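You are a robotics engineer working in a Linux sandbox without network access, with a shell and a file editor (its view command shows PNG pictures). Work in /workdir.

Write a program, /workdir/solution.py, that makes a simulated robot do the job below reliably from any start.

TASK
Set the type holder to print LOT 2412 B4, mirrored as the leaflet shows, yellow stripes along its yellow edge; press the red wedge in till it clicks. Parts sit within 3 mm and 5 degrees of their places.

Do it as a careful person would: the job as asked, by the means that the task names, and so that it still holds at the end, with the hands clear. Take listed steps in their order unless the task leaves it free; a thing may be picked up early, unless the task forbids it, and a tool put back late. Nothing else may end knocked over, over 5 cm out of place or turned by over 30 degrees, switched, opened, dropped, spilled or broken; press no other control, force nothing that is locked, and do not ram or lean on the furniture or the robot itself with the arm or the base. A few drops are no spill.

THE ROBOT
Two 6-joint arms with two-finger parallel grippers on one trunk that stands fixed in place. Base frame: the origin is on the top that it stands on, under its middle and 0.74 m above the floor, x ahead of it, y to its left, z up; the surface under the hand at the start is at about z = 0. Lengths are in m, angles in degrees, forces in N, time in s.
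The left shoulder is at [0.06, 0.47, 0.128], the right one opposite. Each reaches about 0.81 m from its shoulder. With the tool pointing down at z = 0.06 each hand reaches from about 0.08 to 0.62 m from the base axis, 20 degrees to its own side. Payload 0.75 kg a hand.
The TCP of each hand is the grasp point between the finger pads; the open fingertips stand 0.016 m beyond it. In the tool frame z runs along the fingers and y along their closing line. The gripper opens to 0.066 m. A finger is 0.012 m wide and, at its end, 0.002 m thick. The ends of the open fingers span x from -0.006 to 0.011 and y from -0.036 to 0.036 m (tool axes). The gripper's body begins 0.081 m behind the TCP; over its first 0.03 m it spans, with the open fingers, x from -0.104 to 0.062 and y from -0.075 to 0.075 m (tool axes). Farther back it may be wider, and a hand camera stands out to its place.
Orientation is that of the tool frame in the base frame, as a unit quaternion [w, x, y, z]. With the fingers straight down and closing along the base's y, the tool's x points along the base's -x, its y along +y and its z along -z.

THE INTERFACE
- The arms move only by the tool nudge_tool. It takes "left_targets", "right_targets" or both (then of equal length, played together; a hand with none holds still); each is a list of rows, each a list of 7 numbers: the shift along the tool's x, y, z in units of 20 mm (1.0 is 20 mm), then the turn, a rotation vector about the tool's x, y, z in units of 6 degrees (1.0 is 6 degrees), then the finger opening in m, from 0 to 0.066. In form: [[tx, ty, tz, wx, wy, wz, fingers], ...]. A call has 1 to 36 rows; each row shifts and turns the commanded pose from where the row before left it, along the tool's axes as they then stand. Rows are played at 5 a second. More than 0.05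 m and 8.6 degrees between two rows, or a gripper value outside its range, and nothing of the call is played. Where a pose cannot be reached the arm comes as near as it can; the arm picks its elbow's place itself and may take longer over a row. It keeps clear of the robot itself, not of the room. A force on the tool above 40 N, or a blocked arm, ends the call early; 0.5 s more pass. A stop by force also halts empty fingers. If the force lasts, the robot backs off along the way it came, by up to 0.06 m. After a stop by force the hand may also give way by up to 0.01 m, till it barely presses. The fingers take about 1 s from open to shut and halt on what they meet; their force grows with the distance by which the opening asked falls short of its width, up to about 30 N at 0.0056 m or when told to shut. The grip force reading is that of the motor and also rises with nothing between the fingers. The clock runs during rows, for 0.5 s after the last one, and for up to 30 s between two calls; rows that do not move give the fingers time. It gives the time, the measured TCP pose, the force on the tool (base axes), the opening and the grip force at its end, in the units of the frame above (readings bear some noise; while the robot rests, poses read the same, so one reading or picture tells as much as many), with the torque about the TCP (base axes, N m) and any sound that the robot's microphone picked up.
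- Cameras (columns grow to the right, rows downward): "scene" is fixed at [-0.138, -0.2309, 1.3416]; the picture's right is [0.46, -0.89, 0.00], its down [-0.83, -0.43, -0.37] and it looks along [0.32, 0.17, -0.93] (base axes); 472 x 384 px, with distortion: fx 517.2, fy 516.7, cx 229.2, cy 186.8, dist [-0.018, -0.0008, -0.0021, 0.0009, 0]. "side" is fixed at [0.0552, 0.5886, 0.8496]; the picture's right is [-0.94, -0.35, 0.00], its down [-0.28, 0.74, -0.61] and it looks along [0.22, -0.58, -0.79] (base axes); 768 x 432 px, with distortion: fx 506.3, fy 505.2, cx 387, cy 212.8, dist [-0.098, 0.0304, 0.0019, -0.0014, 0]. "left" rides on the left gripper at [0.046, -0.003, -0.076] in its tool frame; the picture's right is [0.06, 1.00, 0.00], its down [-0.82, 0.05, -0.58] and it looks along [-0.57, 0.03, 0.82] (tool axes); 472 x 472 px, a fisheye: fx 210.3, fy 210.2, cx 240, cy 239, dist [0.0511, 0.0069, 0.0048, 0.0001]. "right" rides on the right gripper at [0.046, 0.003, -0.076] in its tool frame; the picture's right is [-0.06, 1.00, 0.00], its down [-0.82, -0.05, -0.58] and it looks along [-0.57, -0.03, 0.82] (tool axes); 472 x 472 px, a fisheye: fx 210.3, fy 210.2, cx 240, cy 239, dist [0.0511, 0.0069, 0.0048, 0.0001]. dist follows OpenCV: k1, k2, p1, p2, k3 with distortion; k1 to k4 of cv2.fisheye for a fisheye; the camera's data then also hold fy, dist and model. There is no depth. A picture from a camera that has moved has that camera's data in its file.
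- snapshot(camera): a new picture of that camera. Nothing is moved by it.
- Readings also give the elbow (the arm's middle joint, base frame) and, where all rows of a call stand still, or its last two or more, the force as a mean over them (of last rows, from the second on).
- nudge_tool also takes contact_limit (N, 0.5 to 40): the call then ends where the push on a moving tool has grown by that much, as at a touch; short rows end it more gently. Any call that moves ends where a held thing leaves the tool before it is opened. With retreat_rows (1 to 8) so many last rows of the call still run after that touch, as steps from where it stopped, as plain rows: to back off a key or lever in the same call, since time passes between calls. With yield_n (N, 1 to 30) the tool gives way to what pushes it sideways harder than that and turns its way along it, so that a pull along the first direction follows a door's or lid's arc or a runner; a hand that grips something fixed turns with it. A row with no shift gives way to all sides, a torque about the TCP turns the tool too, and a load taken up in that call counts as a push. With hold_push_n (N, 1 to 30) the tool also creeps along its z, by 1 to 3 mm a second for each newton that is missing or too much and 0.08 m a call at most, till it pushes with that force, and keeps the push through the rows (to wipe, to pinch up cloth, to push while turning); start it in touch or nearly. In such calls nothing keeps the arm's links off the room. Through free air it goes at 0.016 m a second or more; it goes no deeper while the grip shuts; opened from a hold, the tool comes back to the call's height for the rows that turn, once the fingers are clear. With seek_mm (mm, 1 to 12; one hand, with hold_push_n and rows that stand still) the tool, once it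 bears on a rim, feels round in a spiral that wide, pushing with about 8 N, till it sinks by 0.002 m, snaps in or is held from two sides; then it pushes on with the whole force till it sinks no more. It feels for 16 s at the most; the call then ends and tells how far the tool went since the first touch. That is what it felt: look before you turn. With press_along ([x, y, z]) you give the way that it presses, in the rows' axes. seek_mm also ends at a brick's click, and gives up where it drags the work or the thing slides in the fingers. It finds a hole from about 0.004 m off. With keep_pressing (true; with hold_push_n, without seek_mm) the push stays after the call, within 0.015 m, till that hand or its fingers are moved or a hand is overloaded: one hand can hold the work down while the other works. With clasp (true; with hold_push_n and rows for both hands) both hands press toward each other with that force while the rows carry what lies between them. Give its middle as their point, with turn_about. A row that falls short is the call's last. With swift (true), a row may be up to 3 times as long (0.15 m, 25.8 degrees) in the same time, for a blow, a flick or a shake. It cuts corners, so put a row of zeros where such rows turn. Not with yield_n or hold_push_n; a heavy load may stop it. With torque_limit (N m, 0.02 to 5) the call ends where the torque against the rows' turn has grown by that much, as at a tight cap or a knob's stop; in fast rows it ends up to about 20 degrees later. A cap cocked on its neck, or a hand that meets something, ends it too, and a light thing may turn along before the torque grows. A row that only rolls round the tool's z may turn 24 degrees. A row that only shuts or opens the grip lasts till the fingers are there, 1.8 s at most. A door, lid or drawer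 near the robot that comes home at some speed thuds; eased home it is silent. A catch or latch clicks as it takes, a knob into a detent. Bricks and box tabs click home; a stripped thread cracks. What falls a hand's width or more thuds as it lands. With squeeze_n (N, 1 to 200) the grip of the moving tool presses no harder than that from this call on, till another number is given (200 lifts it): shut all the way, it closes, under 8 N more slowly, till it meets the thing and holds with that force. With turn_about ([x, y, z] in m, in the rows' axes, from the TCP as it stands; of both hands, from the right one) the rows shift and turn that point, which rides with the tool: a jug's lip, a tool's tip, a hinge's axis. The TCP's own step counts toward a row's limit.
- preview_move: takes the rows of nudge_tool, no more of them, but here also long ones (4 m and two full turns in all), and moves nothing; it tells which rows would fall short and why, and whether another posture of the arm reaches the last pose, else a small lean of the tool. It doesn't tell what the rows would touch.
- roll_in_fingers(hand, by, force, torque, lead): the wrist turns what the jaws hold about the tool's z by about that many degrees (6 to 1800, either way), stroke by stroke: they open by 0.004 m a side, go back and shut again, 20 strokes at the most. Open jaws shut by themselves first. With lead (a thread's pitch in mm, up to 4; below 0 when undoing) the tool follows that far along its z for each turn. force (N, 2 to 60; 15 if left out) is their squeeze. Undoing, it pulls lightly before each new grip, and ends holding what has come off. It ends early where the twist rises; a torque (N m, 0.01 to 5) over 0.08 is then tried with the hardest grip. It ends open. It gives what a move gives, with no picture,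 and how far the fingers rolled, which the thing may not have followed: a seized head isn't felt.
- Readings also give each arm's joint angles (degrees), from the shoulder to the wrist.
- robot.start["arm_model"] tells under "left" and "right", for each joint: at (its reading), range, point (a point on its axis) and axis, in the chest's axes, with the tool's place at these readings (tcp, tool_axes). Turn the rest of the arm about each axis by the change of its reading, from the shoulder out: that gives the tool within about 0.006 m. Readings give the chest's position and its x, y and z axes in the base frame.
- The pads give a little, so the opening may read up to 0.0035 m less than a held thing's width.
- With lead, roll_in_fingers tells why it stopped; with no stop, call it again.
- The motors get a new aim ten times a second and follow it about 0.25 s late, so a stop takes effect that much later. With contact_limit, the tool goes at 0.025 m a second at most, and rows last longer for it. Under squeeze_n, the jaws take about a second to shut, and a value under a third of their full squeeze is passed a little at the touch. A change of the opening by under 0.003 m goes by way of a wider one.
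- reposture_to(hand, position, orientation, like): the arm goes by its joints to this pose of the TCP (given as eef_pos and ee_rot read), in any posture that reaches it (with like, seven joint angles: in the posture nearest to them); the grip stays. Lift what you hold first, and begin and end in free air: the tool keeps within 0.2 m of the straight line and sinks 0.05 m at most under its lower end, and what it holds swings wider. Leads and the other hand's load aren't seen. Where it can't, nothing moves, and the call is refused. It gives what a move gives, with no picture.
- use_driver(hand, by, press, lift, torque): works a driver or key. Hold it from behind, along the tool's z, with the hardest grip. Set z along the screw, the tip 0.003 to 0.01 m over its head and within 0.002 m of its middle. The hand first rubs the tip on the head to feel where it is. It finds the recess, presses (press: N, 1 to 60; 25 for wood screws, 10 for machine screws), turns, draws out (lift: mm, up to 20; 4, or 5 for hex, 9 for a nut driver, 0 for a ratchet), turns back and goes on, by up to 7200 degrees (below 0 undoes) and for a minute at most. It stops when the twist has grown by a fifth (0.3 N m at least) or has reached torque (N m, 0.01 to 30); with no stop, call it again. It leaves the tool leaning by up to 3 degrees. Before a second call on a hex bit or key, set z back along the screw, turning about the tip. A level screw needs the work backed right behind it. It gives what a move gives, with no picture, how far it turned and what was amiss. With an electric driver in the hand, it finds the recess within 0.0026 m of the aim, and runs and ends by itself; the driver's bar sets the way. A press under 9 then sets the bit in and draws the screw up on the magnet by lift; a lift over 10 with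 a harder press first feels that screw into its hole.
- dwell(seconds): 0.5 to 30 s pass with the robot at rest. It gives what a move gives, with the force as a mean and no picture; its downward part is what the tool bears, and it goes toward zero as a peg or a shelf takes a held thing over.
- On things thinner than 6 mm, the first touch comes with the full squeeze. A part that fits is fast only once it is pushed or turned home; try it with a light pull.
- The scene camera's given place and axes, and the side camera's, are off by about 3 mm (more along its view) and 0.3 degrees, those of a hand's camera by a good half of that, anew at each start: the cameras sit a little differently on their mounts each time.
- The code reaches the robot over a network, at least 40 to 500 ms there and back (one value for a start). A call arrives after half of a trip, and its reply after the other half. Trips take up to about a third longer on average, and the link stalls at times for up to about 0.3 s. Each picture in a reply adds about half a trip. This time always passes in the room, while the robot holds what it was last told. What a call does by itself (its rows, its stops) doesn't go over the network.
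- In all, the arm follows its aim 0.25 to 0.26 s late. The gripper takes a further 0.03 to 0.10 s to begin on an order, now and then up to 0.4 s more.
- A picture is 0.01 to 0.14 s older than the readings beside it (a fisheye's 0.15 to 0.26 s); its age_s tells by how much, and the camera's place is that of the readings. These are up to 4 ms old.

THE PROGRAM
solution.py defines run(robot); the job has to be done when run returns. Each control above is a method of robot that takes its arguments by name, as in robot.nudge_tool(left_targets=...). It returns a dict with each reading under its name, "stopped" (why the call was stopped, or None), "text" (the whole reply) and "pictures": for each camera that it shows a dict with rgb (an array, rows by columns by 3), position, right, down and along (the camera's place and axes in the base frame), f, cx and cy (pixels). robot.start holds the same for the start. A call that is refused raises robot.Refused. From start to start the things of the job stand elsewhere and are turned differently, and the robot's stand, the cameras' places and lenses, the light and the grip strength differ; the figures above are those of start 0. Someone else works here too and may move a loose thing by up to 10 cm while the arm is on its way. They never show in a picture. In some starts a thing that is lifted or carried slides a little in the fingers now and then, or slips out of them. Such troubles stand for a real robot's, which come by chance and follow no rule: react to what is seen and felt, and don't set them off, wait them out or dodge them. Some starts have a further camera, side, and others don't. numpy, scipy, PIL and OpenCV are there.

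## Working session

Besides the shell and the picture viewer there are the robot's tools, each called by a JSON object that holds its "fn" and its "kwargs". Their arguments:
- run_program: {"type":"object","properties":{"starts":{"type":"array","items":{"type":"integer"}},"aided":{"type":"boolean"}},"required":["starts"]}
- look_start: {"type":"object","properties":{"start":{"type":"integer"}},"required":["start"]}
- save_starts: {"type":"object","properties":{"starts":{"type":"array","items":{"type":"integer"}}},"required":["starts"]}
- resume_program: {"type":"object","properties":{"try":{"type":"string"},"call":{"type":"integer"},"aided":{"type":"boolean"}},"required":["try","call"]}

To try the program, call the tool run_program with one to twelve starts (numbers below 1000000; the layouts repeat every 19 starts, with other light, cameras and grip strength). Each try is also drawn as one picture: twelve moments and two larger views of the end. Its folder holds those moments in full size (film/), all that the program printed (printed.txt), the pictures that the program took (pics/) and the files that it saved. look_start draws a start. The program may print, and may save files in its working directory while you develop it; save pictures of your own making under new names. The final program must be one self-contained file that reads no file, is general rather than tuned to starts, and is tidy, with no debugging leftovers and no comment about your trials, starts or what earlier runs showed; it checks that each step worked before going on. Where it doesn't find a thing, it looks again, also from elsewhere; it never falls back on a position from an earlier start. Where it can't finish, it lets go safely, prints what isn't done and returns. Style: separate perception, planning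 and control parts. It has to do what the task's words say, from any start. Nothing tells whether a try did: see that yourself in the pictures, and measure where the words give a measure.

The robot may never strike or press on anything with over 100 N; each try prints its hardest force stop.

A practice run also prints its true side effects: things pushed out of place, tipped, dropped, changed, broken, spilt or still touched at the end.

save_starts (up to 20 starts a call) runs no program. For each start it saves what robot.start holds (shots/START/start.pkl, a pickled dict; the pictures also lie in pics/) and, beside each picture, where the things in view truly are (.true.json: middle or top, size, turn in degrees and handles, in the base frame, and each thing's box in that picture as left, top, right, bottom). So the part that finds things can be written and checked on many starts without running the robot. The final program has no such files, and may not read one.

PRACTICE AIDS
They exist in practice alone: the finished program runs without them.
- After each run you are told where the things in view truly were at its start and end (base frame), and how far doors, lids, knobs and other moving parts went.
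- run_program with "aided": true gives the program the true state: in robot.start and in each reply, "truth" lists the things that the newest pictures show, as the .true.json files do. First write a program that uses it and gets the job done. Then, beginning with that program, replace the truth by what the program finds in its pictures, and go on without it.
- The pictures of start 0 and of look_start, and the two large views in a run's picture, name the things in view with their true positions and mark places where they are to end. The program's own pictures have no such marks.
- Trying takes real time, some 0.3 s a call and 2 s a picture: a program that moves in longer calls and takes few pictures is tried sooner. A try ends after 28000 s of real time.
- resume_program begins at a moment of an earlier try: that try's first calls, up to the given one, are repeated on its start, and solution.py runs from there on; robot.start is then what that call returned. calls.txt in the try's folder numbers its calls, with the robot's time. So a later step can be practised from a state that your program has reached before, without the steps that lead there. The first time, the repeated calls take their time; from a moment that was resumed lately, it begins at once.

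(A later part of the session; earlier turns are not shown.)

```bash
cd /workdir; cat src/j_job.py
```

```text
# ---------------------------------------------------------------- control: the job

class Setback(Exception):
    """A step did not work. The job goes on from what can be seen."""


class Unfinished(Exception):
    """The job cannot go on."""


class Job:
    def __init__(self, robot):
        self.robot, self.sounds = robot, []
        arms = [Arm(robot, hand, self.sounds) for hand in ("left", "right")]
        self.arms = {arm.model: arm for arm in arms}
        self.world = World(robot.start, list(self.arms))
        self.planner = Planner(self.world, {arm.model: arm.permits for arm in arms})
        self.active, self.load, self.surveyed = None, None, False
        self.calibrated, self.inspected, self.astray = [], [], []
        self.unchecked, self.troubled = None, False
        for arm in arms:
            self.world.take_in(arm.model, arm.joints, arm.width, None, robot.start["pictures"][arm.hand])

    @property
    def locked(self):
        """Whether the wedge has clicked in, and has not come out since."""
        return self.sounds[-1:] == ["snap"]

    # moving and looking

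    def look(self):
        arm = self.active
        picture = self.robot.snapshot(camera=arm.hand)["pictures"][arm.hand]
        return self.world.take_in(arm.model, arm.joints, arm.width, self.load, picture)

    @property
    def seat(self):
        """Pose of the held piece in the tool frame."""
        return self.active.model.camera_mount() @ self.load.seen

    def tool_boxes(self):
        return hand_boxes(self.active.width) + ([self.load.thing.form.box(self.seat)] if self.load else [])

    def follow(self, route, free=True):
        arm = self.active
        played = arm.follow(route, free)
        if self.load and arm.width < 5 * MM:
            self.world.traces[self.load.thing.label] = arm.pose[:3, 3]
            self.load, self.unchecked = None, 0
            raise Setback("the piece has left the fingers")
        if not played or free and np.linalg.norm(difference(arm.model.pose(route[-1][0]), arm.pose)[:3]) > 0.025:
            self.planner.failures.append((arm.model, route[-1][0]))
            raise Setback(f"the {arm.hand} arm did not get there ({arm.stopped or 'held back'})")

    def glide(self, pose, stride=5 * MM, free=True):
        """A short move of the tool."""
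        joints = self.active.model.joints_for(pose)
        if joints is None or np.abs(joints - self.active.joints).max() > 40 * DEG:
            self.planner.failures.append((self.active.model, self.active.joints))
            raise Setback("a pose is out of reach")
        self.follow([(joints, stride)], free)

    def lower(self, pose, stride):
        """Takes the tool down to a pose, or onto what is in its way. Asks for more where it stops short of both."""
        arm, deeper = self.active, 0.0
        for _ in range(3):
            self.glide(moved(pose, -Z * deeper), stride, False)
            short = arm.pose[2, 3] - pose[2, 3]
            if short < 1 * MM or arm.force[2] > 5 or self.locked:
                return
            deeper += min(short, 3.5 * MM)

    def touch_down(self, pose, most):
        """Takes the tool on down from a pose, by `most` at the most, till it is felt to bear on something."""
        for deeper in np.arange(0.8 * MM, most, 1.5 * MM):
            self.glide(moved(pose, -Z * deeper), 2 * MM, False)
            if self.active.force[2] > 4:
                return

    def rise(self):
        """Takes the tool straight up to where it can travel, drawing it in a little if that is out of reach."""
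        arm = self.active
        pose = raised(arm.pose)
        if pose[2, 3] > arm.pose[2, 3] + 8 * MM:
            inward = unit((arm.model.shoulder - pose[:3, 3]) * (1, 1, 0))
            poses = [moved(pose, inward * shift) for shift in (0, 0.005, 0.015, 0.04)]
            self.glide(next((pose for pose in poses if arm.model.joints_for(pose) is not None), pose), 12 * MM)

    def travel(self, model, joints):
        """Takes an arm through free air to these joint angles, after parking the other one."""
        for other in self.arms if self.active is None or self.active.model is not model else ():
            if other is not model and np.abs(self.arms[other].joints - self.planner.parking(other)).max() > 15 * DEG:
                self.active = self.arms[other]
                self.travel(other, self.planner.parking(other))
        self.active = arm = self.arms[model]
        self.rise()
        route = None if joints is None else self.planner.route(model, arm.joints, joints, self.tool_boxes())
        if route is None:
            self.planner.failures += [(model, joints)] * (joints is not None)
            raise Setback("no free way there")
        arm.settle()
        self.follow([(stop, 0.03 if self.load else 0.04) for stop in route])

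    def approach(self, model, pose, height):
        """Brings the tool to a height over a pose, from above."""
        self.travel(model, model.joints_for(raised(pose)))
        self.glide(moved(pose, Z * height), 8 * MM)

    def view(self, point, aim, appeal=lambda camera: 0, models=None):
        """Looks at a point from a new side."""
        if self.load:
            choice = self.planner.viewpoint([self.active.model], point, aim, appeal, self.tool_boxes())
        else:
            choice = self.planner.viewpoint(models or list(self.arms), point, aim, appeal)
        if choice is None:
            return None
        self.travel(*choice)
        return self.look()

    # finding things

    def search(self, model):
        """Looks at the most promising ground on this arm's side that is still to be searched."""
        joints, point = self.planner.search_view(model, self.world.unseen * (GROUND[:, 1] * model.shoulder[1] > -0.02))
        if joints is not None:
            self.travel(model, joints)
            self.look()
        self.world.unseen[np.linalg.norm(GROUND - point, axis=1) < 0.03] = 0

    def calibrate(self, model):
        """Shows the holder to an arm's camera from several sides, once it has been found."""
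        if self.world.holder is not None and model not in self.calibrated:
            for aim in (0.03, 0, 0.15), (0.06, 0.05, 0.12), (0.02, -0.04, 0.1):
                self.view(self.world.holder.latest[:3, 3], np.array(aim), models=[model])
            self.calibrated.append(model)

    def survey(self):
        """Calibrates the arms and searches the table till all things are found."""
        world = self.world
        for model in self.arms:
            self.calibrate(model)
            for _ in range(14):
                if world.unseen[GROUND[:, 1] * model.shoulder[1] > 0].sum() > 25 and (world.missing() or world.holder is None):
                    self.search(model)
                    self.calibrate(model)
        self.find_holder()
        for model in self.arms:
            self.calibrate(model)
        world.note_furniture()
        self.surveyed = True

    def search_on(self):
        world = self.world
        if not world.unseen.any():
            world.unseen[:] = 1
        side = GROUND[np.argmax(world.unseen), 1] + 1e-6
        self.search(next(model for model in self.arms if model.shoulder[1] * side > 0))

    def find_holder(self):
        for attempt in range(14):
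            holder = self.world.holder
            if holder is not None and holder.misses == 0:
                return
            if holder is not None and attempt < 3:
                self.view(holder.latest[:3, 3], np.array([0.046, 0, 0.19]))
            elif not self.load:
                self.search_on()
        raise (Setback if self.load else Unfinished)("the holder is not to be found")

    def inspect(self, thing):
        """Looks closely at a piece; at a lying one from the sides to which its face may be turned."""
        point = thing.box.pose[:3, 3]
        self.inspected.append(point)
        if thing.form.rest in ("side", "end"):
            self.view(point, np.array([-0.05, 0, 0.075]), lambda camera: 6 * abs(unit(camera[:3, 3] - point) @ thing.latest[:3, 0]))
        else:
            self.view(point, np.array([0.02, 0, 0.08]))

    def inspections(self, thing):
        return sum(bool(thing.box.holds(point, 0.01)) for point in self.inspected)

    def find_piece(self, label):
        """The pieces that bear this label, or else a type that must be turned over to be read."""
        world = self.world
        for _ in range(60):
            if world.labelled(label):
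                world.unseen[world.unseen > 1] = 0
                return world.labelled(label)
            unread = sorted(world.labelled(None), key=lambda thing: -thing.clarity) if label in GLYPHS else []
            unsure = [thing for thing in world.pieces if thing.reading is not None and label in GLYPHS and not self.inspections(thing)
                      and thing.reading[GLYPHS.index(label)] > 0.8 * thing.reading.max()]
            if unread and self.inspections(unread[0]) < (1 if unread[0].faced or unread[0].form.rest == "down" else 4):
                self.inspect(unread[0])
            elif unread:
                return unread[:1]
            elif label in world.traces or None in world.traces:
                world.suspect(world.traces.pop(label if label in world.traces else None))
            elif unsure and world.unseen.max() <= 1:
                self.inspect(unsure[0])
            else:
                self.search_on()
        raise Unfinished(f"no '{label}' is to be found")

    # handling a piece

    def pick(self, transfer):
        """Grips a piece and lifts it. Returns False if a close look calls for a new plan."""
        world, thing, grip, model = self.world, transfer.thing, transfer.grip, transfer.model
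        label, arm = thing.label, self.arms[model]

        def as_planned():
            view = self.look()
            if thing.view is not view and thing in world.pieces and view.shows(thing.box.corners()).mean() > 0.5:
                thing.misses += 1
            return thing in world.pieces and thing.label == label and \
                self.planner.stance(model, grip.on(thing.latest), grip.opening, self.planner.obstacles(thing)) < np.inf

        arm.opening = grip.opening
        self.approach(model, grip.on(thing.latest), 0.024)
        if not as_planned():
            return False
        if thing.misses:
            world.forget(thing)
            return False
        for heights in (14, 6, 0), (6, 0), (6, 0):
            for height in heights:
                self.glide(moved(grip.on(thing.latest), Z * height * MM))
            if not as_planned():
                return False
            miss = np.abs(difference(grip.on(thing.latest), arm.pose))
            if (miss < np.r_[np.array([1.8, 2.5, 1.8]) * MM, np.array([3, 5, 5]) * DEG]).all():
                break
        else:
            self.planner.failures.append((model, arm.joints))
            raise Setback("the fingers do not get round the piece")
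        arm.set_fingers(0)
        seat = inverse(arm.pose) @ thing.latest
        world.forget(thing)
        if not -3.5 * MM < arm.width - grip.width < (1.5 + 22 * abs(grip.swing)) * MM:
            arm.set_fingers(grip.opening)
            raise Setback("the grip does not have the piece's width")
        self.load = Load(thing, inverse(model.camera_mount()) @ frame(grip.tool[:3, :3].T, seat[:3, 3] * (1, 0, 1)), transfer.goal)
        self.rise()
        return True

    def release(self):
        arm = self.active
        arm.set_fingers(min(arm.width + 10 * MM, 0.066))
        self.load = None
        self.rise()

    def put_down(self, transfer):
        """Sets the held piece down on the table."""
        model, thing, goal = self.active.model, self.load.thing, transfer.goal
        self.travel(model, model.joints_for(raised(goal @ inverse(self.seat))))
        self.look()
        pose, obstacles = goal @ inverse(self.seat), self.planner.obstacles()
        room = Box(frame(None, thing.form.box(goal).pose[:3, 3]), np.array([0.019, 0.019, 0.002]))
        if gaps([room], obstacles[1:]).min() < 0 or self.planner.stance(model, pose, self.active.width + 8 * MM, obstacles) == np.inf:
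            raise Setback("the place for the piece is not free")
        for height, stride in (15 * MM, 8 * MM), (5 * MM, 4 * MM):
            self.glide(moved(pose, Z * height), stride)
        self.touch_down(pose, 10 * MM)
        self.release()
        self.world.traces[thing.label] = goal[:3, 3]
        self.look()

    # setting a piece into the holder

    @property
    def place(self):
        """Where the foot of the held piece is in the holder."""
        return apply(inverse(self.world.holder.latest), (self.active.pose @ self.seat)[:3, 3])

    def at_slot(self, x, height, across=0.0):
        """The tool pose that has the foot of the held piece at this place in the holder."""
        return self.planner.slot_pose(x, across, height) @ self.load.goal @ inverse(self.seat)

    def look_at_slot(self, afresh=True):
        """Looks at the held piece and the holder. Returns whether the holder is still about where it was."""
        world = self.world
        if afresh:
            world.loosen_holder()
        before, view = world.holder.latest, self.look()
        if not self.load.visible:
            raise Setback("the piece does not show in the fingers")
        if world.holder.view is not view:
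            world.holder.misses += 1
        world.read_row(view)
        return world.holder.misses == 0 and np.abs(difference(before, world.holder.latest) / np.repeat([6 * MM, 6 * DEG], 3)).max() < 1

    def enter_channel(self, x, free=True):
        """Lowers the held piece between the channel's walls, feeling across them if it lands on one. Returns whether it did."""
        self.glide(self.at_slot(x, RIM + 1.5 * MM), 1.5 * MM, free)
        self.lower(self.at_slot(x, RIM - 5 * MM), 2 * MM)
        if self.place[2] > ENTERED:
            if not self.look_at_slot() or self.place[2] > RIM + 3.5 * MM:
                return False
            for across in -np.sign(self.place[1]) * np.array([1.2, 2.4, 3.6, 4.8, 0, -1.6, -3.2, -4.8]) * MM:
                if self.place[2] > ENTERED:
                    self.glide(self.at_slot(x, RIM - 5 * MM, across), 1 * MM, False)
        if self.place[2] > ENTERED:
            return False
        self.glide(self.at_slot(x, FLOOR + 0.8 * MM, self.place[1]), 2.5 * MM, False)
        return True

    def set_piece(self, slot):
        """From over the rim, sets the held piece into the channel and pushes it against the row. Returns whether it is there."""
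        if not self.look_at_slot(afresh=False) or not self.enter_channel(self.world.entry(SIDE_GAP)):
            return False
        self.lower(self.at_slot(slot + 0.3 * MM, FLOOR + 0.8 * MM, self.place[1]), 1.5 * MM)
        if not self.look_at_slot():
            return False
        x, y, _ = self.place
        self.touch_down(self.at_slot(x - 0.5 * MM, FLOOR, y), 4.5 * MM)
        return self.place[2] < ENTERED and abs(y) < 2.5 * MM

    def set_wedge(self, slot):
        """From over the rim, closes up the row with the held wedge and presses that down. Returns whether it has clicked."""
        arm = self.active
        self.glide(self.at_slot(slot - 0.5 * MM, RIM + 4 * MM), 1.5 * MM, False)
        if self.look_at_slot() and self.enter_channel(slot - 0.8 * MM, False):
            for force in 8, 12, 16, 20, 24:
                if not self.locked:
                    arm.bear(0.8 * (arm.force * (0.5, 0.5, 1) - Z * force))
        for _ in range(2):
            if arm.force[2] > 6:
                arm.bear(0.8 * (arm.force * (0.5, 0.5, 1) - Z * 2))
        return self.locked

    def insert(self):
        """Takes the held piece to the next slot, and leaves it there."""
        world, arm = self.world, self.active
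        wedge, slot = self.load.thing.form.kind == "wedge", SLOTS[len(world.row)]
        self.unchecked = max(len(world.row) - 1, 0)
        for _ in range(4):
            self.find_holder()
            goal = self.at_slot(world.entry(SIDE_GAP), FLOOR)
            if self.planner.stance(arm.model, goal, arm.width + 8 * MM, self.planner.obstacles(holder=False)) == np.inf:
                break
            self.travel(arm.model, arm.model.joints_for(raised(goal)))
            if not self.look_at_slot():
                continue
            for height in 22, 14, 7:
                self.glide(self.at_slot(world.entry(SIDE_GAP), RIM + height * MM))
            if self.set_wedge(slot) if wedge else self.set_piece(slot):
                self.unchecked = 0 if ROW[len(world.row) + 1:] == ["wedge"] else len(world.row)
                world.add_to_row(slot if wedge else self.place[0])
                return self.release()
            x, y, z = self.place
            if not wedge and x > world.entry(SIDE_GAP / 2):
                self.glide(self.at_slot(world.entry(SIDE_GAP), z, y), 2 * MM, False)
            self.rise()
        raise Setback("the piece does not go into the holder")

    # the row

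    def check_row(self, first):
        """Looks at the row from this piece on till each has shown to stand right. Returns those that keep showing wrong."""
        world = self.world
        votes = dict.fromkeys(range(first, len(world.row)), 0)
        world.loosen_holder()
        view = self.look()
        for looks_left in range(3 + len(votes) // 6, -1, -1):
            if view is not None and world.holder.view is view:
                for index, verdict in enumerate(world.read_row(view)):
                    if index in votes and verdict is not None:
                        votes[index] += (4 if ROW[index] in GLYPHS else 1) if verdict else -1
                votes = {index: vote for index, vote in votes.items() if vote <= 0}
            if not votes or not looks_left:
                break
            self.find_holder()
            middle = np.mean([world.row[index] for index in list(votes)[:5]])
            view = self.view(apply(world.holder.latest, [middle, 0, 0.03]), np.array([0.035, 0, 0.07]))
        return [index for index, vote in votes.items() if vote < -1]

    def look_for_stray(self):
        """Looks along the empty part of the channel, then from right over what shows there. Returns its place and reach, or None."""
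        stray = self.world.entry(0) / 2 - 0.04, 0
        for height in 0.1, 0.075:
            self.find_holder()
            holder = self.world.holder.latest
            view = self.view(apply(holder, [stray[0], 0, RIM]), np.array([0.046, 0, height]),
                             lambda camera: 30 * abs(camera[:3, 0] @ holder[:3, 1]))
            stray = view and self.world.stray(view)
            if stray is None:
                break
        return stray

    def take_out(self, x, reach):
        """Grips whatever lies at this place in the channel, and puts it on the table. Returns whether there was anything."""
        opening = 0.044 if reach < 17 * MM else 0.064
        way = self.planner.stray_grip(x, opening)
        if way is None:
            return False
        model, grip = way
        arm = self.arms[model]
        arm.opening = opening
        self.approach(model, grip.on(self.planner.slot_pose(x)), 0.024)
        view = self.look()
        if self.world.holder.view is not view:
            raise Setback("the holder does not show")
        pose = self.planner.slot_pose(x)
        for height in 14, 6, -0.5:
            self.glide(moved(grip.on(pose), Z * height * MM), free=height > 10)
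        if opening < 0.05:
            self.touch_down(moved(grip.on(pose), -2 * MM * Z), 4.5 * MM)
        arm.set_fingers(0)
        gripped = 6 * MM < arm.width < 42 * MM
        if gripped:
            self.load = Load(Thing(FORMS["type"][0], pose, pose, None, pose), inverse(grip.tool @ model.camera_mount()), None)
        else:
            arm.set_fingers(opening)
        self.free_hand()
        return gripped

    def put_right(self):
        """Checks the unchecked part of the row and the channel beyond it, and takes out what does not belong there."""
        world, wary, misses = self.world, self.troubled, 0
        for _ in range(2 * len(ROW)):
            wrong = self.check_row(self.unchecked)
            for label, x in world.contents()[min(wrong):] if wrong else ():
                print(f"Setting '{label}' anew")
                world.traces[label] = self.planner.slot_pose(x)[:3, 3]
                world.row.pop()
            self.unchecked = max(len(world.row) - 1, 0)
            wary = wary or wrong or world.stray(world.views[-1])
            stray = self.look_for_stray() if wary else None
            misses += stray is not None and not self.take_out(*stray)
            if stray is None or misses > 1:
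                break
        self.unchecked, self.troubled = None, False

    def advance(self):
        """Brings the next piece of the row one step nearer to its slot."""
        self.find_holder()
        if self.unchecked is not None:
            self.put_right()
        label = ROW[len(self.world.row)]
        things = self.find_piece(label)
        transfer = cheapest(filter(None, (self.planner.next_transfer(thing) for thing in things)))
        if transfer is None:
            for thing in things:
                self.world.forget(thing)
            raise Setback(f"no way to move '{label}'")
        if self.pick(transfer):
            self.insert() if transfer.slotted else self.put_down(transfer)

    def free_hand(self):
        """Lifts the hand, and puts down what it still holds."""
        if self.active is None:
            return
        if self.load and self.locked:
            self.world.add_to_row(SLOTS[-1])
            self.release()
        self.rise()
        if self.load:
            arm, thing = self.active, self.load.thing
            grip = Grip(inverse(self.seat), arm.width, arm.width + 10 * MM, 0)
            transfer = self.planner.set_down(thing, [(0, arm.model, grip)], arm.pose[:3, 3], lambda spot: 0)
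            if transfer is None:
                raise Unfinished("there is no place to put the held piece")
            self.put_down(transfer)

    def work(self):
        setbacks = []
        while len(setbacks) < 30 and setbacks.count(len(self.world.row)) < 10:
            try:
                self.free_hand()
                if not self.surveyed:
                    self.survey()
                for _ in range(60):
                    if len(self.world.row) == len(ROW):
                        self.astray = self.check_row(0)
                        return
                    self.advance()
                break
            except Setback as setback:
                print("Trying again:", setback)
                setbacks.append(len(self.world.row))
                self.troubled = True
        raise Unfinished("too many steps have failed")

    def retire(self):
        """Lets go of whatever is held, at last on the spot, and takes both hands away."""
        for attempt in range(4):
            try:
                if self.load and attempt > 1:
                    self.lower(moved(self.active.pose, -Z * self.load.thing.form.box(self.active.pose @ self.seat).corners()[:, 2].min()), 4 * MM)
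                    self.release()
                self.free_hand()
                for model in sorted(self.arms, key=lambda model: self.arms[model] is not self.active):
                    self.travel(model, self.planner.parking(model))
                return
            except (Setback, Unfinished, self.robot.Refused) as trouble:
                print("While withdrawing:", trouble)

    def undone(self):
        faults = [f"'{ROW[index]}' does not stand right" for index in self.astray]
        faults += [f"'{label}' is not set" for label in ROW[len(self.world.row):]]
        return faults + ["the wedge has not clicked"] * (not self.locked)


def run(robot):
    job = Job(robot)
    try:
        job.work()
    except (Unfinished, robot.Refused, np.linalg.LinAlgError) as reason:
        print("Stopped:", reason)
    job.retire()
    print("Not done: " + ", ".join(job.undone()) if job.undone() else "Done: the row is set and the wedge has clicked.")
```

```bash
cd /workdir; cat src/g_world.py src/h_plan.py
```

```text
# ---------------------------------------------------------------- perception: the state of the table

ROW = ["L", "O", "T", "space", "2", "4", "1", "2", "space", "B", "4", "wedge"]
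WIDTHS = np.array([10 if label == "space" else 16 for label in ROW]) * MM
SLOTS = 91 * MM - np.cumsum(WIDTHS) + WIDTHS / 2

POLE = [span((-20, -20, 0), (20, 20, 900))] + column(0, 0, 45, 60)
ARM_FEET = [box for y in (-470, 470) for box in column(60, y, 98, 20) + [span((8, y - 52, 0), (112, y + 52, 170))]]
WALL = span((695, -900, 0), (900, 900, 900))
CORNERS = [span((x, 290 * side, 0), (900, 900 * side, top)) for x, top in ((565, 90), (600, 140)) for side in (-1, 1)]
GROUND = np.array([(x, y, 0.01) for x in np.arange(0, 0.57, 0.02) for y in np.arange(-0.56, 0.57, 0.02)])


@dataclass(eq=False)
class Load:
    """A piece in the fingers. `seen` is its pose to the hand's camera, `goal` that of its transfer."""
    thing: Thing
    seen: np.ndarray
    goal: np.ndarray
    visible: bool = False


class World:
    """What the pictures tell of the table, the holder and the row that stands in it."""

    def __init__(self, start, models):
        self.calibration = Calibration(models)
        scene = start["pictures"]["scene"]
        self.leaflet_score, self.leaflet = find_leaflet([View(scene, camera_frame(scene))], flat_frame(0.47, 0, 0, -90 * DEG), 0.12, (37, 9))
        self.holder, self.pieces, self.trays, self.views = None, [], [], []
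        self.row, self.traces = [], {}
        self.unseen = np.ones(len(GROUND))

    def fixtures(self):
        return leaflet_boxes(self.leaflet @ frame(None, -8 * MM * Y)) + POLE + ARM_FEET + [WALL]

    def covered(self, points):
        """Whether the points lie under the leaflet, whose print can pass for pieces."""
        return span((-212, 0, -50), (212, 400, 50)).placed(self.leaflet).holds(points)

    def contents(self):
        return list(zip(ROW, self.row))

    def holder_boxes(self):
        return [] if self.holder is None else holder_boxes(self.holder.latest) + row_boxes(self.holder.latest, self.contents())

    def entry(self, gap):
        """Where along the channel the next piece would stand, a gap away from the row."""
        return SLOTS[len(self.row)] - gap + min(0, self.row[-1] - SLOTS[len(self.row) - 1] if self.row else 0)

    def add_to_row(self, x):
        """Notes a new piece, which has pushed the others along."""
        self.row.append(x)
        shortfall = np.minimum(np.array(self.row) - SLOTS[:len(self.row)], 0)
        self.row = list(SLOTS[:len(self.row)] + np.maximum.accumulate(shortfall[::-1])[::-1])

    def labelled(self, label):
        return [thing for thing in self.pieces if thing.label == label]

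    def missing(self):
        wanted = ROW[len(self.row):]
        return [label for k, label in enumerate(wanted) if wanted[:k + 1].count(label) > len(self.labelled(label))]

    def suspect(self, point):
        """Marks the ground round a point as the first to be searched, the nearer the sooner."""
        distance = np.linalg.norm((GROUND - point)[:, :2], axis=1)
        self.unseen = np.where(distance < 0.14, 10 + 100 * (distance < 0.04), np.minimum(self.unseen, 1))

    def forget(self, thing):
        self.pieces.remove(thing)
        self.traces[thing.label] = thing.latest[:3, 3]

    def loosen_holder(self):
        """Allows for the holder having shifted a little."""
        pose = self.holder.latest
        self.holder = Thing(HOLDER, pose, pose, np.array([3 * MM, 3 * MM, 0.05 * MM, 2 * DEG]), pose)

    def take_in(self, model, joints, width, load, picture):
        """Adds a hand camera's picture to the map and the calibration, and returns it as a view."""
        look = Look(model, joints)
        view = View(picture, look.camera(), self.calibration.doubt(look))
        if load is not None:
            sighting = find_load(view, load.thing.form, load.seen, model.camera_mount(), self.holder_boxes()[:1])
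            load.visible = sighting is not None
            load.seen = inverse(view.pose) @ sighting.pose if sighting else load.seen
            view.load = load.thing.form.box(load.seen)
        view.screens = [box for box in self.fixtures() if box.holds(view.eye, 0.4)]
        view.fingers = finger_outline(model.camera_mount(), width)
        pairs = []
        for note in self.note_holder, self.note_pieces:
            pairs += note(look, view)
            if len(pairs) > len(look.ties):
                self.adjust(look, view, pairs)
        model.mend = view.pose @ inverse(model.camera(joints)[0])
        self.note_ground(view)
        return view

    def adjust(self, look, view, pairs):
        """Corrects the view's pose and the things' places by the sightings paired with them."""
        for thing, sighting in pairs[len(look.ties):]:
            self.calibration.tie(look, thing, sighting)
        self.calibration.solve(2 if view.doubt[1] < 0.5 * DEG else 4)
        view.pose, view.doubt = look.camera(), self.calibration.doubt(look)
        for thing in filter(None, self.pieces + [self.holder]):
            thing.latest = thing.pose
        for thing, sighting in pairs:
            thing.latest = levelled(sighting, view.pose, thing.pose)

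    def note_holder(self, look, view):
        holder, shown = self.holder, 0
        if holder is not None and holder.misses == 0:
            points = apply(holder.latest, HOLDER.points)
            shown = np.mean(view.shows(points) & (np.linalg.norm(points - view.eye, axis=1) < 0.4))
            if shown < 0.15:
                return []
        sighting = find_holder(view, holder and holder.latest, self.contents())
        if sighting is None or holder is None or not self.calibration.agrees(look, holder, sighting):
            if sighting is None or not sighting.marked or sighting.shown < 0.3:
                if shown > 0.45:
                    holder.misses += 1
                return []
            self.holder = holder = Thing.at(sighting, 0, 0.05 * MM)
            holder.misses = 3
        whole = view.shows(apply(sighting.pose, HOLDER.points)).mean() > 0.7
        holder.misses, holder.view = 0 if whole else max(holder.misses - 1, 0), view
        return [(holder, sighting)]

    def note_pieces(self, look, view):
        screens = self.holder_boxes()
        plain = [thing for thing in self.pieces if plainly_shown(view, thing.box, screens)]
        tracked = [track(view, thing.form, thing.latest, screens) for thing in self.pieces
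                   if np.linalg.norm(thing.latest[:3, 3] - view.eye) < SIGHT and view.shows(thing.box.corners()).mean() > 0.6]
        pairs = []
        for sighting in find_pieces(view, screens, list(filter(None, tracked))):
            thing = min(self.pieces, key=lambda thing: apart(thing.latest, sighting.pose), default=None)
            if thing is None or apart(thing.latest, sighting.pose) > 0.016 + view.doubt[0]:
                thing = None
            elif thing in dict(pairs):
                continue
            elif not self.same(look, thing, sighting):
                telling = thing in plain or sighting.faced > thing.faced and sighting.form is thing.form
                if not telling and sighting.merit / sighting.distance < 0.8 * thing.clarity:
                    continue
                self.pieces.remove(thing)
                thing = None
            if thing is None:
                thing = Thing.at(sighting, 2 * MM, 2.5 * MM)
                self.pieces.append(thing)
            thing.note(sighting, view)
            pairs.append((thing, sighting))
        for thing in plain:
            if thing.view is not view and thing in self.pieces:
                thing.misses += 1 + (np.linalg.norm(thing.latest[:3, 3] - view.eye) < 0.19)
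                if thing.misses > 1:
                    self.forget(thing)
        return pairs

    def same(self, look, thing, sighting):
        """Whether a sighting shows this thing as it stood. Turns the sighting round to match where its ends look alike."""
        if sighting.form is not thing.form:
            return False
        if not sighting.form.directed and not sighting.faced and sighting.pose[:3, 0] @ thing.latest[:3, 0] < 0:
            sighting.turn_round()
        return sighting.pose[:3, 0] @ thing.latest[:3, 0] > 0.9 and self.calibration.agrees(look, thing, sighting)

    def note_ground(self, view):
        rays = GROUND - view.eye
        distance = np.linalg.norm(rays, axis=1)
        framed = np.all([view.frames(GROUND + 0.02 * way) for way in (X, -X, Y, -Y)], 0)
        self.unseen[framed & view.shows(GROUND) & (distance < 0.31) & (-rays[:, 2] > 0.78 * distance)] = 0
        self.unseen[self.covered(GROUND) | np.any([box.holds(GROUND, 5 * MM) for box in self.fixtures()], 0)] = 0
        self.views = self.views[-24:] + [view]

    def note_furniture(self):
        """Finds the trays and the leaflet in the pictures so far, from their corrected poses."""
        views = [view for view in self.views if view.doubt[1] < 0.6 * DEG]
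        if views:
            self.trays = find_trays(views, self.holder_boxes())
            for view in views:
                view.screens = POLE
            score, pose = find_leaflet(views, self.leaflet, *((0.02, (13, 5)) if self.leaflet_score > 0.3 else (0.12, (37, 9))))
            if score > 0.3:
                self.leaflet_score, self.leaflet = score, pose
                self.pieces = [thing for thing in self.pieces if not self.covered(thing.latest[:3, 3])]

    def stray(self, view):
        return find_stray(view, self.holder.latest, self.contents()) if self.holder.view is view else None

    def read_row(self, view):
        """Updates the places of the row's pieces. Tells for each whether it stands right, or None if it does not show."""
        holder = self.holder.latest
        boxes, verdicts = row_boxes(holder, self.contents()), []
        for index, (label, x) in enumerate(self.contents()):
            screens = boxes[:index] + boxes[index + 1:]
            verdict, shift = check_slot(view, label, holder @ frame(None, (x, 0, FLOOR)), screens)
            self.row[index] = x + shift
            verdicts.append(verdict)
        return verdicts


# ---------------------------------------------------------------- planning

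DOWN = np.diag([-1.0, 1.0, -1.0])
TRAVEL = 0.085
SIDE_GAP = 4 * MM
ENTERED = RIM - 2.3 * MM
SPARES = 14 * MM, 8 * MM
TABLE_TOP = span((-300, -900, -100), (900, 900, 0))
HAND_BODY = [span((-108, -79, -115), (66, 79, -77)), span((-139, -39, -165), (-60, 39, -107)),
             span((-58, -58, -240), (58, 58, -111)), span((22, -24, -100), (74, 24, -66))]
FINGER = [((-1.5, 0, 12), (9, 4, 15.5)), ((-3.5, 0, 7), (10, 6.5, 12)), ((-7, 0, -2), (11, 10.5, 7)),
          ((-13, 0, -18), (13, 18, -2)), ((-21, 0, -40), (16, 28, -18)), ((-32, 0, -81), (22, 43, -40))]
FLANKS = np.vstack([np.linspace((-1, 0, 15.5), (-10.5, 0, -2), 18), np.linspace((8.5, 0, 15.5), (11.5, 0, -2), 18)]) * MM


def hand_boxes(opening):
    aside = Y * opening / 2 / MM
    return HAND_BODY + [span((low + aside) * (1, side, 1), (high + aside) * (1, side, 1)) for low, high in FINGER for side in (-1, 1)]


def raised(pose):
    return moved(pose, Z * max(TRAVEL - pose[2, 3], 0))


@dataclass
class Grip:
    """The tool's pose in a piece's frame, the finger opening before it shuts, and how awkward it is.

    With a `swing` the fingers come at the piece askew, and turn it square as they shut.
    """
    tool: np.ndarray
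    width: float
    opening: float
    cost: float
    swing: float = 0.0

    def on(self, pose):
        return pose @ flat_frame(0, 0, 0, self.swing) @ self.tool


def grip_on(form, yaw, pitch, aside=0.0, spare=SPARES[0], swing=0.0):
    """A grip from above, closing along the form's y at yaw 0. A positive pitch leans the hand along the turned x."""
    tips = {"type": 11, "space": 10, "wedge": 14}[form.kind] * MM if form.rest == "upright" else max(3.5 * MM, form.size[2] / 2 - 4 * MM)
    pad = aside + Z * (tips + 3.5 * MM * np.cos(pitch) + 5 * MM * abs(np.sin(pitch)))
    rotation = turn(Z * yaw) @ turn(Y * pitch) @ DOWN
    width, askew = (np.abs(turn(Z * angle) @ rotation[:, 1]) @ form.size + 0.4 * MM for angle in (0, swing))
    cost = abs(pitch) / (12 * DEG) + (spare < 12 * MM) + abs(swing) / (10 * DEG)
    squares = abs(swing) < np.arccos(width / np.linalg.norm(form.size[:2] + 0.4 * MM)) - 12 * DEG
    return Grip(frame(rotation, pad - rotation @ PAD), width, askew + spare, cost if squares else np.inf, swing)


def channel_grips(form):
    """Grips across the channel, set back from the face that the piece turns to the row so as to keep off its neighbour."""
    for yaw, pitch in itertools.product((0, np.pi), np.radians([0, -12, 12, -24, 24])):
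        x, _, z = apply(grip_on(form, yaw, pitch).tool, FLANKS).T
        overhang = x[z < 22 * MM].max() - form.size[0] / 2
        back = np.clip(overhang + 1 * MM, 0, form.size[0] / 4)
        grip = grip_on(form, yaw, pitch, -back * X)
        yield replace(grip, cost=grip.cost + max(overhang - back, 0) / (2 * MM) + 0.7 * (yaw == 0))


@dataclass
class Transfer:
    """One pick and place. `goal` is the piece's pose on the table, or with `slotted` its turn in the holder."""
    model: Kinematics
    thing: Thing
    grip: Grip
    goal: np.ndarray
    slotted: bool
    cost: float


def cheapest(options, cost=lambda option: option.cost):
    best = min(options, key=cost, default=None)
    return best if best is not None and cost(best) < np.inf else None


class Planner:
    """Chooses grips, places, viewpoints and routes that keep the arm clear of everything known."""

    def __init__(self, world, permits):
        """`permits` holds for each arm's model a test of whether the robot would follow a list of joint angles."""
        self.world, self.models, self.permits, self.failures = world, list(permits), permits, []

    def obstacles(self, without=None, holder=True):
        rims = [Box(tray.pose @ frame(None, sign * axis * (tray.half - 3 * MM)), np.where(axis, 4 * MM, tray.half))
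                for tray in self.world.trays for axis in (X, Y) for sign in (-1, 1)]
        pieces = [thing.box for thing in self.world.pieces if thing is not without]
        fixtures = [Box(box.pose, box.half + 4 * MM) for box in self.world.fixtures()]
        return [TABLE_TOP] + fixtures + rims + pieces + (self.world.holder_boxes() if holder else [])

    @staticmethod
    def clearance(model, joints, boxes, obstacles):
        """The least gap between the obstacles and the forearm or the boxes that ride on the tool."""
        pose = model.pose(joints)
        elbow, wrist = model.elbow(joints), apply(pose, -model.HAND * Z)
        along = unit(wrist - elbow)
        level = unit(np.cross(Z, along))
        forearm = Box(frame(np.array([along, level, np.cross(along, level)]).T, (elbow + wrist) / 2), np.array([0.15, 0.04, 0.04]))
        return gaps([box.placed(pose) for box in boxes] + [forearm], obstacles).min()

    def misgiving(self, model, *postures):
        """The cost of postures near which this arm has failed before."""
        return 4 * sum(failed is model and np.abs(postures - joints).max(1).min() < 8 * DEG for failed, joints in self.failures)

    @staticmethod
    def tucked(model, joints):
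        """The arm drawn in over the table, with its first and last joints left as they are."""
        drawn_in = model.joints_for(frame(DOWN, model.shoulder * (1, 1, 0) + (0.29, 0, 0.12)))
        return np.r_[joints[0], drawn_in[1:5], joints[5]]

    def stance(self, model, pose, opening, obstacles):
        """The cost of going straight down to a tool pose; infinite where that cannot be done."""
        high = model.joints_for(raised(pose))
        low = None if high is None else model.joints_for(pose)
        if low is None or np.abs(high - low).max() > 35 * DEG:
            return np.inf
        boxes = hand_boxes(opening)
        gap = self.clearance(model, low, boxes, obstacles)
        if gap < 1 * MM:
            return np.inf
        if pose[0, 3] < 0.3 and self.clearance(model, low, boxes, POLE + ARM_FEET) < 0.028:
            if not self.permits[model]([self.tucked(model, high), high, low + 0.06 * (low - high)]):
                return np.inf
        intrusion = max(0, -self.clearance(model, low, boxes, CORNERS)) if pose[0, 3] > 0.4 else 0
        stretch = np.linalg.norm(apply(raised(pose), -model.HAND * Z) - model.shoulder)
        tight = max(0, 6 - gap / MM) / 2 + intrusion / (4 * MM)
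        return tight + max(0, stretch - 0.575) / 0.012 + 2 * (abs(low[5]) > 163 * DEG) + self.misgiving(model, low, high)

    def slot_pose(self, x, y=0.0, z=FLOOR):
        return self.world.holder.latest @ frame(None, (x, y, z))

    def slot_grips(self, form):
        """The ways of holding a piece in which an arm can set it into the next slot: (cost, model, grip, turn)."""
        obstacles, options = self.obstacles(holder=False), []
        for model, grip in itertools.product(self.models, channel_grips(form)):
            cost = max(self.stance(model, self.slot_pose(self.world.entry(gap)) @ grip.tool, grip.opening, obstacles) for gap in (0, SIDE_GAP))
            for turned in (IDENTITY, flat_frame(0, 0, 0, np.pi))[:2 - form.directed] if cost < np.inf else ():
                options.append((cost + grip.cost, model, replace(grip, tool=turned @ grip.tool), turned))
        return sorted(options, key=lambda option: option[0])

    def stray_grip(self, x, opening):
        """The best arm and grip with which to reach for something at this place in the channel, or None."""
        obstacles, pose = self.obstacles(holder=False), self.slot_pose(x)
        return cheapest(itertools.product(self.models, channel_grips(FORMS["type"][0])),
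                        lambda way: way[1].cost + self.stance(way[0], way[1].on(pose), opening, obstacles))

    def direct(self, thing, pose, slot_grips):
        """The best way to take an upright piece from a pose straight to its slot, or None."""
        obstacles, best = self.obstacles(thing), None
        for cost, model, grip, turned in slot_grips:
            for narrowing in (0, 6 * MM) if best is None or cost < best.cost else ():
                total = cost + narrowing / (4 * MM) + self.stance(model, pose @ grip.tool, grip.opening - narrowing, obstacles)
                if total < (np.inf if best is None else best.cost):
                    best = Transfer(model, thing, replace(grip, opening=grip.opening - narrowing), turned, True, total)
        return best

    def picks(self, thing, pose, grips):
        """Those of the grips in which an arm can pick a piece up, best first: (cost, model, grip)."""
        obstacles = self.obstacles(thing)
        options = [(grip.cost + self.stance(model, grip.on(pose), grip.opening, obstacles), model, grip)
                   for model in self.models for grip in grips if grip.cost < np.inf]
        return sorted((option for option in options if option[0] < np.inf), key=lambda option: option[0])

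    def any_picks(self, thing):
        """The picks from all four sides; in a tight corner also those that come askew and take the piece by its near part."""
        form, yaws = thing.form, np.arange(4) * np.pi / 2
        square = itertools.product(yaws, np.radians([0, -12, 12, -24, 24, -34, 34, 44]), SPARES)
        picks = self.picks(thing, thing.latest, [grip_on(form, yaw, pitch, 0, spare) for yaw, pitch, spare in square])
        if not picks or picks[0][0] > 7:
            askew = itertools.product(yaws, np.radians([0, 20, 34, 44, 54]), np.radians([-45, -30, -15, 0, 15, 30, 45]))
            grips = [grip_on(form, yaw, pitch, 0.2 * form.size * turn(Z * yaw)[:, 0], 9 * MM, swing) for yaw, pitch, swing in askew]
            picks = sorted(picks + self.picks(thing, thing.latest, grips), key=lambda option: option[0])
        return picks

    def free_spots(self, thing, near):
        """Places on the bare table with room round them, the nearest to a point first."""
        spots = np.array([(x, y, 0) for x in np.arange(0.1, 0.46, 0.02) for y in np.arange(-0.4, 0.41, 0.02)])
        spots = spots[(np.hypot(spots[:, 0], spots[:, 1]) > 0.15) & (np.hypot(spots[:, 0] - 0.06, np.abs(spots[:, 1]) - 0.47) > 0.2)]
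        discs = [Box(frame(None, spot + 0.015 * Z), np.array([0.02, 0.02, 0.005])) for spot in spots]
        room = gaps(discs, self.obstacles(thing)[1:] + [Box(tray.pose, tray.half + 0.02 * Z) for tray in self.world.trays]).min(1)
        cost = np.linalg.norm((spots - near)[:, :2], axis=1) + 4 * np.maximum(0.035 - room, 0)
        cost += 0.15 * np.array([self.world.unseen[np.linalg.norm((GROUND - spot)[:, :2], axis=1) < 0.03].max() > 0 for spot in spots])
        chosen = []
        for index in np.argsort(cost):
            if room[index] > 0.012 and all(np.linalg.norm(spots[index] - spot) > 0.035 for spot in chosen):
                chosen.append(spots[index])
        return chosen[:40]

    def set_down(self, thing, picks, near, sequel, tilt=IDENTITY):
        """The best way to put a piece on the table, tilted so, where the cost `sequel(pose)` of what follows is finite."""
        obstacles, best = self.obstacles(thing), None
        tilt = moved(tilt, -apply(tilt, thing.form.middle) * (1, 1, 0))
        tilt = moved(tilt, -Z * thing.form.box(tilt).corners()[:, 2].min())
        for rank, spot in enumerate(self.free_spots(thing, near) if picks else ()):
            if best is not None and (rank > 5 or best.cost < picks[0][0] + 0.3 * rank + 1):
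                break
            for yaw in np.arange(12) * 30 * DEG:
                pose = flat_frame(*spot, yaw)
                ways = [Transfer(model, thing, grip, pose @ tilt, False, cost + self.stance(model, pose @ tilt @ grip.tool, grip.opening, obstacles))
                        for cost, model, grip in picks[:3]]
                way = cheapest(ways)
                if way is not None and (best is None or way.cost + 0.3 * rank < best.cost):
                    way.cost += 0.3 * rank + sequel(pose)
                    best = cheapest(filter(None, [best, way]))
        return best

    def rolls(self, thing, pose):
        """The picks from which a lying piece can be tipped onto its next face, with the hand leaning to its top."""
        ways = itertools.product((0, np.pi), np.radians([45, 34]), SPARES)
        return self.picks(thing, pose, [grip_on(thing.form, yaw, pitch * np.cos(yaw), 0, spare) for yaw, pitch, spare in ways])

    def next_transfer(self, thing):
        """The next pick and place that brings a piece nearer to its slot, or None."""
        form, pose = thing.form, thing.latest
        slot_grips = self.slot_grips(FORMS[form.kind][0])
        if not slot_grips:
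            return None
        middle = np.array([0.27, 0.08 * np.sign(slot_grips[0][1].shoulder[1]), 0])

        def slot_cost(spot):
            transfer = self.direct(thing, spot, slot_grips[:6])
            return np.inf if transfer is None else transfer.cost

        def roll_cost(spot):
            return min((cost for cost, _, _ in self.rolls(thing, spot)), default=np.inf)

        if form.rest == "upright":
            options, sequel = [self.direct(thing, pose, slot_grips)], slot_cost
        else:
            options, sequel = [], roll_cost
            for cost, model, grip in self.rolls(thing, pose):
                for angle in (79, 68) if not any(options) else ():
                    near = (pose[:3, 3] + model.shoulder * (1, 1, 0) + 0.35 * unit(middle - model.shoulder * (1, 1, 0))) / 2
                    options.append(self.set_down(thing, [(cost + (79 - angle) / 5, model, grip)], near, lambda spot: 0, frame(turn(-Y * angle * DEG))))
        best = cheapest(filter(None, options))
        if best is None or best.cost > (4.5 if form.rest == "upright" else 9):
            relay = self.set_down(thing, self.any_picks(thing), middle, sequel)
            if relay is not None and (best is None or relay.cost + 2.5 < best.cost):
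                return relay
        return best

    def viewpoint(self, models, point, aim, appeal=lambda camera: 0, boxes=hand_boxes(0.066)):
        """The model and joints that put a point at `aim` in the tool frame, from a side not yet looked from; or None."""
        obstacles, options = self.obstacles() + CORNERS, []
        for model, yaw, lean in itertools.product(models, np.arange(12) * 30 * DEG, np.radians([0, 14, 28])):
            rotation = turn(unit(np.cross(point - model.shoulder, Z)) * lean) @ turn(Z * yaw) @ DOWN
            pose = frame(rotation, point - rotation @ aim)
            joints = model.joints_for(pose) if pose[2, 3] > TRAVEL - 0.01 else None
            if joints is not None:
                camera = pose @ model.mount
                steps = np.array([difference(view.pose, camera) for view in self.world.views] + [np.ones(6)])
                familiar = np.exp(-((steps / np.repeat([0.08, 50 * DEG], 3)) ** 2).sum(1)).sum()
                options.append((2 * familiar + lean + 0.25 * abs(joints[5]) + self.misgiving(model, joints) - appeal(camera), model, joints))
        for _, model, joints in sorted(options, key=lambda option: option[0]):
            if self.clearance(model, joints, boxes, obstacles) > 0.02:
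                return model, joints
        return None

    def search_view(self, model, wanted):
        """Joints from which most of the wanted ground (weights) shows, and the point aimed at. The joints may be None."""
        weights = np.exp(-((GROUND[:, None] - GROUND[wanted > 0]) ** 2).sum(-1) / 0.12 ** 2) @ wanted[wanted > 0]
        point = GROUND[np.argmax(weights * (wanted > 0))]

        def coverage(camera):
            x, y, z = apply(model.mount @ inverse(camera), GROUND).T - model.mount[:3, 3:]
            return 3 * wanted[(np.abs(x) < 0.4 * z) & (np.abs(y) < 0.75 * z)].sum() / weights.max()

        choice = self.viewpoint([model], point, np.array([0.046, 0, 0.15]), coverage)
        return choice and choice[1], point

    def parking(self, model):
        return model.joints_for(frame(DOWN, model.shoulder * (1, 1, 0) + (0.27, 0, 0.17)))

    def route(self, model, start, goal, boxes):
        """Joint angles to pass through on the way to a goal, or None. A detour backs away, swings over and comes in."""
        obstacles = self.obstacles() + CORNERS
        least = min(self.clearance(model, joints, boxes, obstacles) for joints in (start, goal)) - 2 * MM

        def free(a, b):
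            shares = sorted(np.linspace(0, 1, int(np.abs(b - a).max() / (4 * DEG)) + 2), key=lambda share: abs(share - 0.5))
            return all(self.clearance(model, a + (b - a) * share, boxes, obstacles) >= min(margin, least) for share in shares)

        def exits(joints):
            shifts = [turn(Z * angle) @ (reach, 0, 0.02) for angle in np.arange(6) * 60 * DEG for reach in (0.07, 0.14)]
            stops = [self.tucked(model, joints)] + [model.joints_for(moved(model.pose(joints), shift)) for shift in shifts]
            return [joints] + [stop for stop in stops if stop is not None and abs(stop[5] - joints[5]) < 1 and free(joints, stop)]

        for margin in 12 * MM, 6 * MM:
            if free(start, goal):
                return [goal]
            ways = [np.array([start, first, last, goal]) for first, last in itertools.product(exits(start), exits(goal))]
            for way in sorted(ways, key=lambda way: np.abs(np.diff(way[:, :3], axis=0)).sum()):
                if free(way[1], way[2]):
                    return [stop for before, stop in zip(way, way[1:]) if (stop != before).any()]
        return None
```

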